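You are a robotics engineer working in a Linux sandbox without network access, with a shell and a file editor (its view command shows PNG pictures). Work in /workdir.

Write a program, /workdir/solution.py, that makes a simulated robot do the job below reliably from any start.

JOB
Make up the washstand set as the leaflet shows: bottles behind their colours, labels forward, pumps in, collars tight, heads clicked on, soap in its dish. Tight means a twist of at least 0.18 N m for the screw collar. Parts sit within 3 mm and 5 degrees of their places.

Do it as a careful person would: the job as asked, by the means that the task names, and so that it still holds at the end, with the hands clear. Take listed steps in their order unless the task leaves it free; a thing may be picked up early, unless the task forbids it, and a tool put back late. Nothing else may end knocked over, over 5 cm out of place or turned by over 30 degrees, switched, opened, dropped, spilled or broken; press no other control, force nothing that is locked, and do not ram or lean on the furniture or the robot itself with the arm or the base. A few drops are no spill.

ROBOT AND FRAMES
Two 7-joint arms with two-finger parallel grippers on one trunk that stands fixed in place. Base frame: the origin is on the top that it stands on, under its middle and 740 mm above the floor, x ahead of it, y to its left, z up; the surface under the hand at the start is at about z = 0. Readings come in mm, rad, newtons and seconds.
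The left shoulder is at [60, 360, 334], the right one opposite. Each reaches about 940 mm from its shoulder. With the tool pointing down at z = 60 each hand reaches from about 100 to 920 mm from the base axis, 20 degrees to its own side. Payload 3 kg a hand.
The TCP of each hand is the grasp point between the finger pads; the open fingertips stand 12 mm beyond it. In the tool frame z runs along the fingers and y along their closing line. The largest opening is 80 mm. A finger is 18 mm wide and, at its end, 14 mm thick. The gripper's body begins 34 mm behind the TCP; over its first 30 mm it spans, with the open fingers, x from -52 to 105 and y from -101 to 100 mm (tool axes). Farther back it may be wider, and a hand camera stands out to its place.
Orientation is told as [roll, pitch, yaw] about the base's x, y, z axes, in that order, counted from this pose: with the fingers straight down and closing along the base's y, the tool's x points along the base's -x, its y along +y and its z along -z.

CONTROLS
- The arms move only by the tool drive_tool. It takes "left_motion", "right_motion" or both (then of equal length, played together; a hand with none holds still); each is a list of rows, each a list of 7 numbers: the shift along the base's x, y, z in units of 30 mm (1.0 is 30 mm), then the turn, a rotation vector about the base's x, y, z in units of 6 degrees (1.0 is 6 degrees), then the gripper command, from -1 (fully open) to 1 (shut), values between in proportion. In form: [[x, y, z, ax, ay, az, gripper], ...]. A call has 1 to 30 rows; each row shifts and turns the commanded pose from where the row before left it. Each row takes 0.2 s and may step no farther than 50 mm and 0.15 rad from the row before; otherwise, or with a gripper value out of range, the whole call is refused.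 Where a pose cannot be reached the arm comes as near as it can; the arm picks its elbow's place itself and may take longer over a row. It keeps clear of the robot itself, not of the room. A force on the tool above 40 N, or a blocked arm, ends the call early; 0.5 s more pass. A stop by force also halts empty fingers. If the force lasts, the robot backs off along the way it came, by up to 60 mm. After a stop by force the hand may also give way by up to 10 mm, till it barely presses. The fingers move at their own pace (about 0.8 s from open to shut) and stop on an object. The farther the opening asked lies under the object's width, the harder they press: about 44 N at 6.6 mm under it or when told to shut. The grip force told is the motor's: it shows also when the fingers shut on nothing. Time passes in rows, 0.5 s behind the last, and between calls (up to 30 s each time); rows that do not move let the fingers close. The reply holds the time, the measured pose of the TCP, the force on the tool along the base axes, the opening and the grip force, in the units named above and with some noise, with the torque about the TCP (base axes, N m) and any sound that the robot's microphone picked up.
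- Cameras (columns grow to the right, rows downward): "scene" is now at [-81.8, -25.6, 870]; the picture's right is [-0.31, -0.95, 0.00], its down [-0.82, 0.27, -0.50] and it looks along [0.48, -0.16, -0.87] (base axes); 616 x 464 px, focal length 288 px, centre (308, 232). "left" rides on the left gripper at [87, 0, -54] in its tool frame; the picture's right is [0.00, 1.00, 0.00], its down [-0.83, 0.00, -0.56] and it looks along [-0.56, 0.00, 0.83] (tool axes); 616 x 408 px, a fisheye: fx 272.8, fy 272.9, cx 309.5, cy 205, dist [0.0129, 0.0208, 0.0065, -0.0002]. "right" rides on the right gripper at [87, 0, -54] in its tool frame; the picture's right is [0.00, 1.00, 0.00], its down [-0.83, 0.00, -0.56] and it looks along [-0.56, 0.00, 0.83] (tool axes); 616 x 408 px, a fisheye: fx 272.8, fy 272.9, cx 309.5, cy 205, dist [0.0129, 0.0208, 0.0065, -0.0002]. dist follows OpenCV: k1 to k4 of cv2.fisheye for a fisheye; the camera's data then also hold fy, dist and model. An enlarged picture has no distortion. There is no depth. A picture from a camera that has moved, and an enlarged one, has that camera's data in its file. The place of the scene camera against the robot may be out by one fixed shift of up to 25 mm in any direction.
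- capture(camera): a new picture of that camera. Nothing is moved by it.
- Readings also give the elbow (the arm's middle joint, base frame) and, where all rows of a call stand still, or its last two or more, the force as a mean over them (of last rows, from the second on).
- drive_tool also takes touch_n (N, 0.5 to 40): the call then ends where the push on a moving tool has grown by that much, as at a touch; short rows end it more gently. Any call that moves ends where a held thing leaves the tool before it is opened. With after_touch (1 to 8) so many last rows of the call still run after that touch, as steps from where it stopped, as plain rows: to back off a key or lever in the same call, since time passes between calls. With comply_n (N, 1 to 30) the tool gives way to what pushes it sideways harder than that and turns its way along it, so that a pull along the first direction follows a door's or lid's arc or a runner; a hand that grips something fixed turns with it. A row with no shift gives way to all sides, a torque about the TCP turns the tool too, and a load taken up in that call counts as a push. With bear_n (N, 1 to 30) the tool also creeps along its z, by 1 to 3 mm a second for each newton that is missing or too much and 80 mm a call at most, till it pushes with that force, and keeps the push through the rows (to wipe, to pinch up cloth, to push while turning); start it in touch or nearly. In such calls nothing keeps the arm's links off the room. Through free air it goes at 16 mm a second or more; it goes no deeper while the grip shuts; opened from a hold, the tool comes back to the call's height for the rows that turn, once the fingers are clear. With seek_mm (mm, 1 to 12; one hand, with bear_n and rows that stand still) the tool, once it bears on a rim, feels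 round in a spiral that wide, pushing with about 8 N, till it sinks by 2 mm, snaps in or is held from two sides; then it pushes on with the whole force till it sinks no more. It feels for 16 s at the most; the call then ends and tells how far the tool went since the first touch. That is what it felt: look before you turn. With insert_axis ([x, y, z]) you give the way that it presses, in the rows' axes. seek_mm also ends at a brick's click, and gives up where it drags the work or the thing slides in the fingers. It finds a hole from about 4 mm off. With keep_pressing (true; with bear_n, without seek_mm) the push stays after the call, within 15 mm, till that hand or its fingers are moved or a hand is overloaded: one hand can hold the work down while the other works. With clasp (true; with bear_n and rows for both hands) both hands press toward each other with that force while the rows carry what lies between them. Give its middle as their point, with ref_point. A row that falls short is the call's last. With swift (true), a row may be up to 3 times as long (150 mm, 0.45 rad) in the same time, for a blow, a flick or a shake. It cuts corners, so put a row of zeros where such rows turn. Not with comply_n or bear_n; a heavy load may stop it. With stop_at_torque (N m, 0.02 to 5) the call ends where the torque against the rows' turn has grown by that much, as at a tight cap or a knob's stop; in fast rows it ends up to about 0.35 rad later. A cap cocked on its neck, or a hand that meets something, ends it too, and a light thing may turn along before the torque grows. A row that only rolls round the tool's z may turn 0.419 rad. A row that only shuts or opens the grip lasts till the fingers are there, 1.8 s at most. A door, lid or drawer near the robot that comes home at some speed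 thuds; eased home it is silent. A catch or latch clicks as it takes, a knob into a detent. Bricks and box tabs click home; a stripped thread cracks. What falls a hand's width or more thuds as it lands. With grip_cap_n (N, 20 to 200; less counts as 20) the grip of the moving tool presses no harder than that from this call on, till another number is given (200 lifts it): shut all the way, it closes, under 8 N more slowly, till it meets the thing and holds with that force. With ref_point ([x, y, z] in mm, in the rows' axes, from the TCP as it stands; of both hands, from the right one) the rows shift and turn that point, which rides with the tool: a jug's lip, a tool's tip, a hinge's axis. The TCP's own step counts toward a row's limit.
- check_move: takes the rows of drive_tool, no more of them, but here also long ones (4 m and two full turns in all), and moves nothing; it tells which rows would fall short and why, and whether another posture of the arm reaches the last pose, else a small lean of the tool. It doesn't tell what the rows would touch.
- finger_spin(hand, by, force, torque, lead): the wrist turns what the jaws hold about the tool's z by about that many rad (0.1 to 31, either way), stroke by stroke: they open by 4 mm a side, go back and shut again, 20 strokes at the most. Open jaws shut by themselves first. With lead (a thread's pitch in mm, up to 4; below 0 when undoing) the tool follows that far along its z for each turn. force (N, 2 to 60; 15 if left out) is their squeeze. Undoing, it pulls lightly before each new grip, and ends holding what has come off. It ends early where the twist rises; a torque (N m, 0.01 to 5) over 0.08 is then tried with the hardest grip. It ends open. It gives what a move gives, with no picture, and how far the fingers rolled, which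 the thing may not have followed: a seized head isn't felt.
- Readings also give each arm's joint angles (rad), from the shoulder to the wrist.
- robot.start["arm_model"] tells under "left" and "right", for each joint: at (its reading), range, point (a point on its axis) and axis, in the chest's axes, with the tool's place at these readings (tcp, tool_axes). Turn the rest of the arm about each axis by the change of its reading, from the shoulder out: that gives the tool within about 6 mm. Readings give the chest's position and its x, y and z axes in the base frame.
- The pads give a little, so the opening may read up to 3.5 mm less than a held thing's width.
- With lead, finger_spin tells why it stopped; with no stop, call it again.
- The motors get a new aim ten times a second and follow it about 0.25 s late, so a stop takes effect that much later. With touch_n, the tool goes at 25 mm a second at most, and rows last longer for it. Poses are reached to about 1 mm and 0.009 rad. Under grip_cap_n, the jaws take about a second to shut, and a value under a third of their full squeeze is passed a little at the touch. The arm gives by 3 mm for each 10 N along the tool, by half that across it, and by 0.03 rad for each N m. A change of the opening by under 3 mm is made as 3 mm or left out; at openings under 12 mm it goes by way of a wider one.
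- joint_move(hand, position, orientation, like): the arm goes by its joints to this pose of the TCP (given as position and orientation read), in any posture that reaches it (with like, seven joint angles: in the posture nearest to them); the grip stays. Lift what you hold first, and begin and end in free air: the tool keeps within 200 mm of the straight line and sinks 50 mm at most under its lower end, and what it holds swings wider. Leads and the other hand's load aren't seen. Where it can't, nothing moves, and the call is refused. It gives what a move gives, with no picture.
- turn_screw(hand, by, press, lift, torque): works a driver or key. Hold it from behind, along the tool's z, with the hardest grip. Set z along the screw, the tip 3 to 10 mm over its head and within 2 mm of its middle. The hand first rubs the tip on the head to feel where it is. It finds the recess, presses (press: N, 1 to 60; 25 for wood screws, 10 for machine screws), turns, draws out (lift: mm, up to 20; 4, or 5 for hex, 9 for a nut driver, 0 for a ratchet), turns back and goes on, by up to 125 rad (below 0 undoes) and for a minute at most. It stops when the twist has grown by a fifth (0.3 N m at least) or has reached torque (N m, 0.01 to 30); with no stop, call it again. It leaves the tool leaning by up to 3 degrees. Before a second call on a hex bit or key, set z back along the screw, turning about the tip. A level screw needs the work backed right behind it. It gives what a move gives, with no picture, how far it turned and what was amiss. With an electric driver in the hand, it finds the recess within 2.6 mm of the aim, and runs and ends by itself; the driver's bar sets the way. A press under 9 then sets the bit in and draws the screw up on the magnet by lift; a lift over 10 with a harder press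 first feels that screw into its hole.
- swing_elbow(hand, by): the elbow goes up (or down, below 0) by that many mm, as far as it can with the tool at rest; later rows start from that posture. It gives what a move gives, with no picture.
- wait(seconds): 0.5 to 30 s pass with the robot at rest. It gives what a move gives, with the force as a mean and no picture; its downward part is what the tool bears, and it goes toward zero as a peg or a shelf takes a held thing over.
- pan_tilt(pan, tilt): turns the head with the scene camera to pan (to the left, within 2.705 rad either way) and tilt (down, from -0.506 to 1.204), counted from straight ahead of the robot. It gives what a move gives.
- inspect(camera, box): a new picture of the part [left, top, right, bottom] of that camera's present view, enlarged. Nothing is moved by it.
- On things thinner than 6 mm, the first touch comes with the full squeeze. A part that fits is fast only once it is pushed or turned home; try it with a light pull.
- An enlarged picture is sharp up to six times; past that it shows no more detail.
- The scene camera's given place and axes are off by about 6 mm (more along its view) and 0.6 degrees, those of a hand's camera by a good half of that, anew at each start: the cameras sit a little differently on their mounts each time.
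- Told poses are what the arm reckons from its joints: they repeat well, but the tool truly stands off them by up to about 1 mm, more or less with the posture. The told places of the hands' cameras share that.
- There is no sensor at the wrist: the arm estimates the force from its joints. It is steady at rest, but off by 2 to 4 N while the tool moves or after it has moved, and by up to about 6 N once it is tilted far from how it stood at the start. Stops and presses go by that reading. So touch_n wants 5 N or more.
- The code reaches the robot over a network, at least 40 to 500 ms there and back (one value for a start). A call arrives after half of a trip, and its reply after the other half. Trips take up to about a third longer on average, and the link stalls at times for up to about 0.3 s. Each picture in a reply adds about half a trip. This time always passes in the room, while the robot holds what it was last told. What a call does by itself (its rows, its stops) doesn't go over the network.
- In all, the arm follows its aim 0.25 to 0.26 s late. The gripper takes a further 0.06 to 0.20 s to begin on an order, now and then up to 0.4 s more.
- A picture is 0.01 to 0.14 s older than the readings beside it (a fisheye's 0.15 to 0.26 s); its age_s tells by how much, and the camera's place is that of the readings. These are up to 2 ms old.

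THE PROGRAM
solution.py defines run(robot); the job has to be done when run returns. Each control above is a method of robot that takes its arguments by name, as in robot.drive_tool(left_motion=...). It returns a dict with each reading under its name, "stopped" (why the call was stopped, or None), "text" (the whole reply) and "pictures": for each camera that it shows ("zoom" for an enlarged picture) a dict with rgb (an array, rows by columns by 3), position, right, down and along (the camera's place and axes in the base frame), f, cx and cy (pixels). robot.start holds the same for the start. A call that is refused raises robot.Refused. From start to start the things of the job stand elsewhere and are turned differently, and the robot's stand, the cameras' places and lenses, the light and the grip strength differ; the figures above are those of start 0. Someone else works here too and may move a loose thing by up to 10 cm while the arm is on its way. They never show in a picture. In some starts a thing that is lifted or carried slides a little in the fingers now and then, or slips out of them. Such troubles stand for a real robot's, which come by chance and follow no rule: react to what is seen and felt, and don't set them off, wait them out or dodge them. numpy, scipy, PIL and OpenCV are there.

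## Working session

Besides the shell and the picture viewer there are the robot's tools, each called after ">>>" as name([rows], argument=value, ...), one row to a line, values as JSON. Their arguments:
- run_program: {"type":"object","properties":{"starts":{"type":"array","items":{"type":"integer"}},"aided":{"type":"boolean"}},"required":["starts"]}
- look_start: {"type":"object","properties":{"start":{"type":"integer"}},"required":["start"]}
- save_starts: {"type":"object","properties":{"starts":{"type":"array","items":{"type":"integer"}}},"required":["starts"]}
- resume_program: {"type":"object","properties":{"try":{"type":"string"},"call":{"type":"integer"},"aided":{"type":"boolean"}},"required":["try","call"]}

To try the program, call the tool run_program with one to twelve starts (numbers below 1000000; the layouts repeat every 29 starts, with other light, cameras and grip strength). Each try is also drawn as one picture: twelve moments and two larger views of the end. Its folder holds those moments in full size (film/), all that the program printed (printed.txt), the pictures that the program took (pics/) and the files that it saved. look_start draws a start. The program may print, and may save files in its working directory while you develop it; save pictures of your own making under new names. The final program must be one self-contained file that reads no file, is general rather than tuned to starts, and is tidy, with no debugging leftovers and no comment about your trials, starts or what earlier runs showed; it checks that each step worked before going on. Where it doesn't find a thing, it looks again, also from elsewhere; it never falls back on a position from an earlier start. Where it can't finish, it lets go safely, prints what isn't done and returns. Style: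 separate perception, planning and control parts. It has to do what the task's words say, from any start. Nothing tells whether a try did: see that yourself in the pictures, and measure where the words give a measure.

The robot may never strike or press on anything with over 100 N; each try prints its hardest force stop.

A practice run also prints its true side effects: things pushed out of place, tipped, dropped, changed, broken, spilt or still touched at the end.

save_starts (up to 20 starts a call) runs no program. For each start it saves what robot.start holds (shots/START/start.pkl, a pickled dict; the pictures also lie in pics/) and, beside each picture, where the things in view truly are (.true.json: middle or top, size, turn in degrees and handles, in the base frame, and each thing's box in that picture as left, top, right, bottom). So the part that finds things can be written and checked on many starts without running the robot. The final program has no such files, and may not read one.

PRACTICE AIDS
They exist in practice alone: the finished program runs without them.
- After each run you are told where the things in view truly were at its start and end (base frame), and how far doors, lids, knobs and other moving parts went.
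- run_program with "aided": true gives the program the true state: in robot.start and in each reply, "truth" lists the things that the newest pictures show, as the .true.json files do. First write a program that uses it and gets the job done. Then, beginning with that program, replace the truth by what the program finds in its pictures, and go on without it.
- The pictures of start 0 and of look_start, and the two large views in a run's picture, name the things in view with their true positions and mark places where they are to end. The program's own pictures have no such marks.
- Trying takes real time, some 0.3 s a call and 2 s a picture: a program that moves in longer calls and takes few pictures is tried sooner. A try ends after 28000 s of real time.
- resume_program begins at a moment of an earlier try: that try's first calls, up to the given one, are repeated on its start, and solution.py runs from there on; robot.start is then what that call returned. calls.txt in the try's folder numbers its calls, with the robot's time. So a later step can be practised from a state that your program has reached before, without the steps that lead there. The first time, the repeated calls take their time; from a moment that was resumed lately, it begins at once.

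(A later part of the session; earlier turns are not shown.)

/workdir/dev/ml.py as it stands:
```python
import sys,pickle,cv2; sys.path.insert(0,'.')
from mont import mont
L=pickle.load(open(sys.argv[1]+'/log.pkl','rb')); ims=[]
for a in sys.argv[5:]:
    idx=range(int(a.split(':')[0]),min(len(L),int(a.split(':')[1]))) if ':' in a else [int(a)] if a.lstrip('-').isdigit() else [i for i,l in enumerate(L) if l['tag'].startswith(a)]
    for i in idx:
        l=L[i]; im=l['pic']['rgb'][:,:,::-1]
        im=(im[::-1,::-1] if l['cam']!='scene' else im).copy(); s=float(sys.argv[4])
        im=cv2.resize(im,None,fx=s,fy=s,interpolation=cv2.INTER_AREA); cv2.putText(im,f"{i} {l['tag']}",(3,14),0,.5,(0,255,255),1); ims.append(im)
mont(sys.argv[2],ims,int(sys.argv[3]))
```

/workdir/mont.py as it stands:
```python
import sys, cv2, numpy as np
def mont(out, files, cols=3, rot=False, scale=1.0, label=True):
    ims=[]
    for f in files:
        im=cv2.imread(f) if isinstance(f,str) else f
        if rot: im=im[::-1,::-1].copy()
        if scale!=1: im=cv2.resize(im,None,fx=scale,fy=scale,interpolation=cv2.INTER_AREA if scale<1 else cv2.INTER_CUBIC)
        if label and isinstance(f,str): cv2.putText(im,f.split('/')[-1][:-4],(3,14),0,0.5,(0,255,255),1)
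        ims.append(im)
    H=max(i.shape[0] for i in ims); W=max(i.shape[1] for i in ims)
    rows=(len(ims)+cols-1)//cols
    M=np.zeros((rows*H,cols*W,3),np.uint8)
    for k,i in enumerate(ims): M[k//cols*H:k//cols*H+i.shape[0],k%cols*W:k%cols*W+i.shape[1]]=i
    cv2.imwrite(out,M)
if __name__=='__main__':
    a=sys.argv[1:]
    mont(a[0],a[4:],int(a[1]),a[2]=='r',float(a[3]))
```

```bash
cd /workdir; sed 's/; the commanded pose.*//' runs/008_start0/printed.txt | grep -v "^grip" | cut -c1-230
```

```text
jm right [354.3, -313.0, 230.8] [0.1, 19.7, 0.1] F [-0.3, -0.1, -1.3] T [0.08, -0.12, -0.01] w 41.7 0.0 t 578.4 []
[0.199, -0.419, -0.068, 2.738, 0.023, 1.162, 0.127]
 right [354.5, -313.4, 133.4] [0.1, 20.1, 0.1] F [-0.5, -0.4, -1.9] T [0.08, -0.02, -0.24] w 44.7 0.0 t 580.1 []
 right [353.8, -313.4, 132.5] [-0.1, 20.1, -89.9] F [0.9, 2.1, -1.2] T [-0.2, 0.26, 0.05] w 31.1 21.6 t 585.3 []
TWIST 0.020000000000000004 [0.162, -0.288, -0.072, 3.009, 0.733, 0.503, 0.998]
   truth [([354.0, -313.0, 124.0], -99.0, 0)] [([354.0, -313.0, 69.0], 49.0, 0)] [([354.0, -312.0, 90.0], -122.0, 0)] []
 right [354.5, -312.9, 131.9] [0.0, 20.2, 0.3] F [-1.9, 0.4, -0.2] T [-0.05, -0.36, -0.04] w 44.1 0.1 t 589.8 []
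 right [353.8, -313.6, 131.0] [-0.2, 20.0, -90.1] F [0.7, 1.7, -0.2] T [-0.15, 0.12, 0.11] w 31.1 21.6 t 595.0 []
TWIST 0.0 [0.148, -0.283, -0.056, 3.009, 0.745, 0.501, 0.991]
   truth [([354.0, -313.0, 123.0], 171.0, 0)] [([354.0, -313.0, 69.0], 48.0, 0)] [([354.0, -313.0, 90.0], -122.0, 0)] []
 right [354.7, -312.6, 131.2] [-0.2, 20.2, 0.0] F [-0.5, -0.3, -0.8] T [0.04, -0.14, -0.16] w 44.1 0.0 t 599.5 []
 right [353.9, -313.7, 130.2] [0.0, 20.0, -90.1] F [1.2, 1.2, 1.4] T [-0.16, 0.06, 0.17] w 31.2 20.3 t 604.7 []
TWIST 0.07 [0.188, -0.274, -0.096, 3.009, 0.744, 0.487, 0.99]
   truth [([354.0, -313.0, 123.0], 81.0, 0)] [([354.0, -313.0, 69.0], 48.0, 0)] [([354.0, -313.0, 90.0], -122.0, 0)] []
 right [354.1, -313.1, 129.6] [0.0, 20.0, 0.2] F [-1.9, 0.3, -1.4] T [-0.04, -0.21, 0.05] w 44.2 0.0 t 609.2 []
 right [354.1, -313.3, 128.4] [-0.2, 20.2, -90.0] F [1.3, 1.3, -0.9] T [-0.25, 0.19, 0.05] w 31.1 21.2 t 614.4 []
TWIST 0.010000000000000002 [0.171, -0.269, -0.079, 3.005, 0.756, 0.492, 0.979]
   truth [([355.0, -313.0, 122.0], -9.0, 0)] [([355.0, -313.0, 69.0], 50.0, 0)] [([355.0, -312.0, 90.0], -121.0, 0)] []
 right [353.9, -313.2, 128.5] [-0.2, 20.1, 0.3] F [-1.2, 0.7, -0.5] T [-0.07, -0.17, 0.04] w 44.1 0.0 t 618.9 []
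 right [354.0, -313.4, 127.8] [-0.2, 20.0, -90.3] F [-0.1, 1.1, -0.5] T [0.25, 0.2, 0.15] w 31.1 20.8 t 624.1 []
TWIST 0.03 [0.157, -0.265, -0.059, 3.005, 0.763, 0.49, 0.977]
   truth [([355.0, -313.0, 121.0], -100.0, 0)] [([355.0, -313.0, 69.0], 49.0, 0)] [([355.0, -313.0, 90.0], -120.0, 0)] []
 right [354.1, -313.2, 127.0] [0.3, 20.0, 0.0] F [0.7, -1.5, -0.7] T [0.18, 0.15, -0.05] w 44.1 0.0 t 628.6 []
 right [353.9, -313.6, 126.6] [-0.1, 19.9, -89.7] F [-0.2, 0.8, 1.9] T [-0.01, -0.02, 0.27] w 31.5 23.5 t 633.8 []
TWIST 0.15000000000000002 [0.19, -0.262, -0.093, 3.007, 0.757, 0.476, 0.981]
   truth [([354.0, -313.0, 121.0], -143.0, 0)] [([354.0, -313.0, 69.0], 49.0, 0)] [([354.0, -313.0, 89.0], -121.0, 0)] []
 right [354.0, -313.2, 126.0] [0.0, 20.0, 0.2] F [0.2, 0.5, -1.2] T [-0.03, -0.02, -0.07] w 44.5 0.0 t 638.5 []
 right [354.1, -314.6, 126.2] [-0.3, 19.8, -89.9] F [-1.6, -2.0, 4.6] T [-0.08, 0.17, 0.1] w 31.5 22.0 t 643.7 []
TWIST 0.26 [0.166, -0.26, -0.072, 3.004, 0.756, 0.485, 0.974]
   truth [([354.0, -313.0, 121.0], -145.0, 0)] [([354.0, -313.0, 69.0], 48.0, 0)] [([354.0, -313.0, 89.0], -122.0, 0)] []
 right [354.8, -312.3, 226.6] [0.0, 20.1, -89.8] F [1.8, 1.1, -2.7] T [0.01, -0.06, 0.05] w 44.5 0.1 t 647.8 []
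jm right [621.0, -455.1, 229.9] [0.0, -0.2, 48.1] F [-0.3, 0.7, -1.0] T [-0.16, 0.05, -0.09] w 44.5 0.1 t 652.5 []
[-0.127, 0.183, -0.042, 2.114, 0.016, 0.845, -1.019]
 right [621.2, -455.5, 70.3] [0.0, -0.2, 48.1] F [-0.1, -0.7, -0.5] T [-0.05, -0.07, -0.01] w 44.5 0.1 t 654.4 []
 right [620.8, -455.1, 28.0] [0.1, -0.2, 48.1] F [-0.2, 0.3, -0.8] T [-0.1, 0.0, 0.0] w 44.5 0.0 t 656.2 []
 right [621.3, -455.4, 60.3] [0.1, -0.2, 48.1] F [0.3, 0.2, -0.5] T [0.04, 0.04, 0.08] w 24.7 25.5 t 659.6 []
 right [621.1, -455.1, 230.7] [0.0, -0.2, 48.1] F [0.9, -0.3, -1.1] T [-0.04, 0.19, 0.03] w 24.7 25.8 t 661.8 []
[([629.0, -447.0, 222.0], 138.0, 0)]
jm right [457.0, -189.6, 230.3] [0.1, 0.0, -39.9] F [-0.3, -0.8, -0.1] T [0.16, -0.12, -0.05] w 24.7 25.6 t 665.7 []
[0.141, -0.201, 0.267, 2.578, 0.079, 0.757, 1.042]
 right [457.1, -189.9, 186.0] [0.1, 0.0, -39.8] F [1.0, -1.0, -0.7] T [0.11, 0.1, -0.05] w 24.7 25.6 t 667.2 []
   truth [([457.0, -190.0, 121.0], 170.0, 0)] [([457.0, -190.0, 69.0], 48.0, 0)] [([457.0, -191.0, 89.0], 135.0, 0)] [([466.0, -197.0, 178.0], 50.0, 0)]
touch right [457.5, -189.6, 174.6] [0.1, 0.0, -39.8] F [1.0, -0.4, -1.5] T [-0.03, 0.17, 0.04] w 24.7 25.4 t 669.8 ["stopped in row 8 (right hand): the force on the tool changed by as much as was asked
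   truth [([457.0, -189.0, 122.0], 171.0, 0)] [([457.0, -190.0, 69.0], 49.0, 0)] [([457.0, -190.0, 90.0], 136.0, 0)] [([467.0, -197.0, 167.0], 50.0, 0)]
press right [457.5, -189.5, 174.1] [0.1, 0.0, -39.8] F [1.1, -0.3, 0.1] T [-0.02, 0.18, -0.06] w 24.7 25.6 t 671.4 []
press right [457.8, -189.5, 174.0] [0.1, 0.0, -39.8] F [0.1, -0.8, 4.6] T [-0.03, 0.21, -0.04] w 24.7 25.9 t 672.7 []
press right [457.6, -189.3, 174.0] [0.1, -0.1, -39.8] F [0.5, -1.5, 7.1] T [-0.07, 0.22, -0.05] w 24.7 25.6 t 674.0 []
press right [457.8, -189.4, 173.9] [0.2, -0.1, -39.7] F [-2.3, -1.5, 9.9] T [-0.03, 0.03, -0.08] w 24.7 25.9 t 675.3 []
press right [457.8, -189.6, 173.9] [0.3, -0.1, -39.8] F [-2.5, -1.0, 12.3] T [-0.12, 0.02, -0.12] w 24.7 26.0 t 676.6 []
press right [458.2, -189.8, 173.7] [0.3, -0.1, -39.8] F [-3.2, -1.9, 16.6] T [-0.07, 0.09, -0.19] w 24.7 26.1 t 677.9 []
press right [458.5, -189.3, 173.3] [0.3, -0.2, -39.8] F [-3.1, -2.4, 19.5] T [-0.15, 0.2, -0.16] w 24.7 26.1 t 679.2 []
press right [458.7, -189.6, 172.5] [0.3, -0.2, -39.8] F [-3.6, -2.4, 20.9] T [-0.09, 0.24, -0.16] w 24.7 26.1 t 680.5 []
press right [458.5, -189.7, 171.7] [0.3, -0.2, -39.8] F [-1.9, -4.2, 23.6] T [-0.01, 0.29, -0.18] w 24.7 25.6 t 681.8 []
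press right [459.0, -189.6, 171.3] [0.3, -0.3, -39.8] F [-1.9, -4.4, 25.1] T [-0.05, 0.31, -0.14] w 24.8 26.1 t 683.1 []
press right [458.9, -189.9, 170.9] [0.4, -0.3, -39.8] F [-3.4, -4.4, 27.3] T [-0.05, 0.19, -0.14] w 24.8 26.1 t 684.4 []
press right [459.2, -190.0, 169.5] [0.5, -0.3, -39.8] F [-3.5, -4.0, 27.2] T [0.0, 0.17, -0.12] w 24.6 25.2 t 685.7 []
press right [459.3, -190.1, 167.8] [0.4, -0.3, -39.8] F [-3.7, -3.3, 28.6] T [-0.1, 0.2, -0.05] w 24.6 25.5 t 687.0 []
press right [459.5, -190.0, 167.8] [0.5, -0.3, -39.8] F [-4.5, -3.1, 30.5] T [-0.11, 0.2, -0.03] w 24.6 25.9 t 688.3 []
   truth [([458.0, -189.0, 121.0], 172.0, 0)] [([458.0, -190.0, 69.0], 50.0, 0)] [([459.0, -190.0, 89.0], 137.0, 0)] [([469.0, -197.0, 162.0], 51.0, 3)]
 right [458.7, -190.1, 167.4] [0.3, -0.3, -39.8] F [1.2, -2.7, 10.8] T [0.08, 0.05, -0.02] w 24.6 26.0 t 690.5 []
   truth [([458.0, -189.0, 121.0], 172.0, 0)] [([458.0, -190.0, 68.0], 50.0, 0)] [([458.0, -190.0, 89.0], 137.0, 0)] [([468.0, -197.0, 162.0], 51.0, 3)]
 right [455.9, -190.1, 201.0] [0.1, 0.2, -39.8] F [0.0, -0.6, -0.6] T [-0.06, 0.04, -0.02] w 43.6 0.0 t 693.7 []
   truth [([458.0, -190.0, 121.0], 172.0, 0)] [([458.0, -190.0, 69.0], 50.0, 0)] [([458.0, -190.0, 89.0], 137.0, 0)] [([468.0, -198.0, 162.0], 51.0, 3)]
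 right [456.3, -190.3, 241.1] [0.1, 0.2, -39.9] F [1.4, -0.5, -1.4] T [0.0, 0.05, -0.08] w 43.6 0.1 t 694.9 []
jm right [574.8, -413.3, 230.2] [-0.2, -0.1, 48.0] F [0.5, -1.0, -0.2] T [0.0, 0.12, -0.08] w 43.6 0.0 t 698.4 []
[-0.028, 0.045, -0.075, 2.3, 0.005, 0.792, -0.944]
 right [575.4, -413.0, 69.9] [0.1, -0.1, 47.9] F [0.4, 0.4, -0.3] T [0.01, 0.09, -0.07] w 43.6 0.1 t 700.3 []
 right [575.1, -413.2, 27.8] [0.1, -0.1, 47.9] F [0.5, -0.1, -1.5] T [-0.12, -0.04, -0.06] w 43.6 0.0 t 702.1 []
 right [574.9, -413.4, 60.2] [0.1, -0.1, 47.9] F [0.5, -2.4, -0.6] T [0.1, 0.15, -0.09] w 24.4 44.5 t 705.2 []
 right [575.5, -413.5, 230.4] [0.1, -0.1, 47.9] F [1.0, -0.7, -0.8] T [-0.03, 0.03, 0.02] w 24.4 44.0 t 707.3 []
[([583.0, -406.0, 223.0], 138.0, 0)]
jm right [405.2, -251.7, 229.7] [0.0, 0.2, -39.9] F [1.1, -0.7, -0.9] T [0.07, 0.09, 0.0] w 24.4 43.6 t 711.0 []
[0.049, -0.428, 0.272, 2.787, 0.166, 0.778, 0.876]
 right [404.7, -251.5, 186.4] [0.0, -0.1, -39.9] F [0.0, -0.4, -0.3] T [0.1, -0.07, 0.04] w 24.4 44.4 t 712.5 []
   truth [] [] [] [([413.0, -258.0, 179.0], 50.0, 0)]
touch right [404.8, -252.1, 149.6] [0.0, -0.1, -39.9] F [0.2, 0.5, 0.0] T [0.03, 0.12, -0.05] w 24.4 44.4 t 717.0 []
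   truth [] [] [] [([414.0, -259.0, 142.0], 50.0, 0)]
press right [404.8, -252.0, 148.7] [0.0, -0.1, -39.9] F [-0.1, 0.1, 0.0] T [0.0, 0.05, -0.01] w 24.4 43.4 t 718.6 []
press right [404.8, -252.0, 147.4] [0.0, -0.1, -39.9] F [-0.5, -0.4, 0.0] T [-0.06, 0.04, -0.11] w 24.4 43.7 t 719.9 []
press right [404.8, -251.9, 145.9] [0.0, -0.1, -39.9] F [-0.5, 0.2, 0.5] T [-0.18, -0.04, -0.02] w 24.4 44.0 t 721.2 []
press right [405.0, -251.7, 144.2] [0.0, -0.1, -39.9] F [-0.1, -0.9, -1.2] T [-0.09, 0.02, -0.06] w 24.4 44.3 t 722.5 []
press right [405.0, -252.1, 142.6] [0.0, -0.1, -39.9] F [0.1, -0.4, -0.3] T [-0.12, 0.02, -0.06] w 24.4 43.5 t 723.8 []
press right [405.2, -251.9, 141.2] [0.0, -0.1, -39.9] F [0.1, -0.2, 0.4] T [-0.13, -0.03, -0.09] w 24.4 44.1 t 725.1 []
press right [405.3, -251.8, 139.9] [0.2, -0.1, -39.9] F [0.0, -1.5, 2.0] T [0.15, -0.16, -0.06] w 24.4 44.1 t 726.4 []
press right [405.5, -251.6, 139.3] [0.6, -0.1, -39.8] F [-0.6, -1.0, 3.9] T [0.24, -0.23, 0.05] w 24.4 44.1 t 727.7 []
press right [405.4, -251.7, 138.8] [0.9, -0.1, -39.8] F [-0.1, -0.8, 5.6] T [0.38, -0.3, 0.18] w 24.4 44.0 t 729.0 []
press right [406.0, -250.9, 138.4] [1.4, -0.2, -39.9] F [-1.6, -1.0, 8.4] T [0.54, -0.48, 0.16] w 24.4 43.9 t 730.3 []
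press right [406.5, -250.9, 137.9] [1.8, -0.3, -39.8] F [-2.4, -1.2, 11.1] T [0.7, -0.62, 0.2] w 24.4 44.4 t 731.6 []
press right [407.1, -251.5, 137.5] [2.1, -0.4, -39.6] F [-2.4, -0.6, 12.9] T [0.69, -0.65, 0.18] w 24.4 44.4 t 732.9 []
press right [407.5, -250.8, 136.9] [2.5, -0.5, -39.6] F [-3.7, -0.6, 14.9] T [0.83, -0.76, 0.15] w 24.4 44.1 t 734.3 []
press right [407.3, -251.0, 136.4] [2.7, -0.6, -39.5] F [-4.6, -2.4, 16.8] T [1.19, -0.88, 0.18] w 24.4 44.2 t 735.5 []
   truth [] [] [] [([417.0, -258.0, 129.0], 51.0, 3)]
 right [405.6, -251.5, 138.9] [0.7, -0.1, -39.8] F [1.3, 0.3, 3.9] T [0.29, -0.07, 0.01] w 24.4 43.4 t 737.7 []
   truth [] [] [] [([414.0, -258.0, 131.0], 50.0, 1)]
 right [404.9, -251.5, 200.1] [0.1, 0.2, -39.8] F [-0.3, -1.3, -0.8] T [-0.01, -0.19, -0.14] w 44.5 0.0 t 741.5 []
   truth [] [] [] []
 right [405.0, -252.1, 240.0] [0.2, 0.1, -39.8] F [0.5, -1.0, -1.3] T [0.01, 0.0, -0.11] w 44.5 0.1 t 742.7 []
jm right [530.8, -345.0, 230.1] [0.3, -25.0, 83.6] F [1.1, 2.1, -0.5] T [-0.25, 0.22, 0.07] w 44.5 0.2 t 747.4 []
[0.379, -0.072, -0.461, 2.45, 0.562, 0.831, -1.943]
 right [529.8, -345.5, 69.6] [0.1, -25.1, 84.2] F [0.3, 1.0, -1.6] T [-0.11, -0.05, 0.04] w 44.5 0.1 t 749.3 []
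 right [530.3, -346.3, 28.5] [0.2, -25.0, 84.3] F [2.3, -1.0, 0.2] T [-0.01, 0.3, 0.32] w 44.5 0.0 t 751.1 []
 right [529.7, -345.4, 59.9] [0.0, -25.1, 84.1] F [1.6, 1.2, -1.8] T [-0.09, 0.17, 0.13] w 24.8 25.7 t 754.5 []
 right [529.5, -345.6, 230.2] [0.0, -25.0, 84.1] F [1.9, 1.2, -0.8] T [-0.13, 0.27, 0.19] w 24.8 26.2 t 756.6 []
[([535.0, -357.0, 223.0], 24.0, 0)]
jm right [353.7, -312.6, 230.2] [0.1, -24.9, 109.7] F [1.4, 1.7, -0.5] T [-0.2, 0.04, 0.13] w 24.8 25.6 t 758.6 []
[0.204, -0.562, -0.265, 2.887, 0.319, 0.984, -2.129]
 right [353.5, -313.1, 185.7] [0.1, -24.9, 109.8] F [0.0, 1.9, -0.9] T [-0.03, -0.01, 0.01] w 24.8 26.4 t 760.1 []
   truth [([354.0, -313.0, 121.0], -145.0, 0)] [([354.0, -313.0, 69.0], 48.0, 0)] [([354.0, -313.0, 89.0], -122.0, 0)] [([363.0, -321.0, 179.0], 50.0, 0)]
touch right [354.1, -313.2, 172.8] [0.1, -24.9, 109.8] F [1.1, 1.0, -0.6] T [-0.12, 0.11, 0.08] w 24.8 25.4 t 763.0 ["stopped in row 9 (right hand): the force on the tool changed by as much as was asked
   truth [([355.0, -314.0, 121.0], -144.0, 0)] [([354.0, -314.0, 69.0], 49.0, 0)] [([355.0, -314.0, 90.0], -121.0, 0)] [([364.0, -322.0, 165.0], 50.0, 0)]
 right [353.6, -313.1, 199.8] [0.1, -24.9, 109.8] F [0.4, 1.4, -0.3] T [-0.16, 0.02, 0.05] w 43.8 0.0 t 765.7 []
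   truth [([354.0, -313.0, 121.0], -144.0, 0)] [([354.0, -313.0, 69.0], 49.0, 0)] [([354.0, -314.0, 89.0], -121.0, 0)] [([363.0, -321.0, 165.0], 50.0, 0)]
 right [353.8, -313.0, 200.0] [-0.3, -0.2, 109.9] F [0.1, -0.3, -0.4] T [-0.02, 0.02, -0.07] w 0.0 32.1 t 770.0 []
push right [354.7, -312.1, 187.0] [-0.2, -0.3, 110.0] F [1.2, -1.1, 1.2] T [0.09, 0.23, 0.0] w 0.0 31.5 t 773.4 ["stopped in row 14 (right hand): the force on the tool changed by as much as was asked
   truth [([354.0, -313.0, 121.0], -144.0, 0)] [([354.0, -313.0, 68.0], 49.0, 0)] [([355.0, -313.0, 89.0], -121.0, 0)] [([364.0, -321.0, 163.0], 50.0, 1)]
 right [352.7, -314.0, 214.5] [-0.3, -0.3, 110.0] F [0.3, -0.9, -1.7] T [0.01, -0.01, -0.07] w 0.0 32.2 t 775.0 []
   truth [([354.0, -313.0, 121.0], -144.0, 0)] [([354.0, -313.0, 69.0], 49.0, 0)] [([355.0, -313.0, 89.0], -121.0, 0)] [([364.0, -321.0, 163.0], 50.0, 1)]
 right [353.1, -313.4, 239.7] [0.1, 0.1, 110.0] F [0.5, -1.4, -0.3] T [0.02, -0.01, 0.01] w 43.6 0.1 t 776.7 []
jm right [299.8, -150.3, 259.9] [0.0, 20.0, 37.1] F [-1.4, -1.4, -0.1] T [0.12, -0.11, -0.12] w 43.6 0.1 t 779.8 []
[0.164, -0.457, 0.532, 2.628, 0.223, 1.279, -0.141]
 right [115.6, -129.8, 100.1] [0.0, 20.0, 37.1] F [-0.5, -1.2, -1.2] T [0.12, -0.05, -0.05] w 79.6 0.1 t 782.3 []
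 right [115.5, -129.6, 19.7] [0.0, 20.1, 37.1] F [-0.5, -0.7, -0.3] T [0.08, -0.08, 0.0] w 79.6 0.2 t 784.1 []
 right [114.8, -129.8, 119.9] [0.0, 20.1, 37.0] F [-1.2, -1.0, -1.0] T [0.04, -0.18, 0.02] w 62.0 17.8 t 787.9 []
[([114.0, -130.0, 113.0], 127.0, 0)]
 right [200.8, -130.0, 259.6] [0.0, 20.1, 37.1] F [-1.8, -1.5, 0.4] T [0.09, -0.28, -0.06] w 62.0 17.5 t 790.0 []
 right [114.2, -130.1, 119.6] [0.0, 20.0, 37.0] F [0.2, -1.3, -0.9] T [0.11, -0.21, -0.04] w 62.0 17.8 t 791.7 []
 right [115.1, -129.1, 30.2] [0.1, 20.0, 37.1] F [-1.7, -0.9, -0.7] T [0.11, -0.25, 0.02] w 62.0 18.0 t 793.1 []
 right [115.3, -129.9, 19.1] [0.0, 20.0, 37.1] F [0.2, -1.4, -2.0] T [0.05, -0.01, -0.15] w 62.0 17.4 t 795.0 ["stopped in row 5 (right hand): the force on the tool changed by as much as was asked
 right [114.4, -130.1, 119.5] [0.0, 19.8, 37.0] F [-1.0, -0.9, 0.4] T [0.11, -0.28, -0.2] w 80.0 0.1 t 797.4 []
```

```bash
cd /workdir; ls runs/008_start0/film; python3 mont.py tmp/a.png 4 n 0.7 $(ls runs/008_start0/film/* | head -12); python3 dev/ml.py runs/008_start0 tmp/b.png 4 .7 8:16 22:26
```

```text
00_397s.png
01_419s.png
02_441s.png
03_465s.png
04_531s.png
05_560s.png
06_624s.png
07_658s.png
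08_694s.png
09_730s.png
10_770s.png
11_797s.png
```

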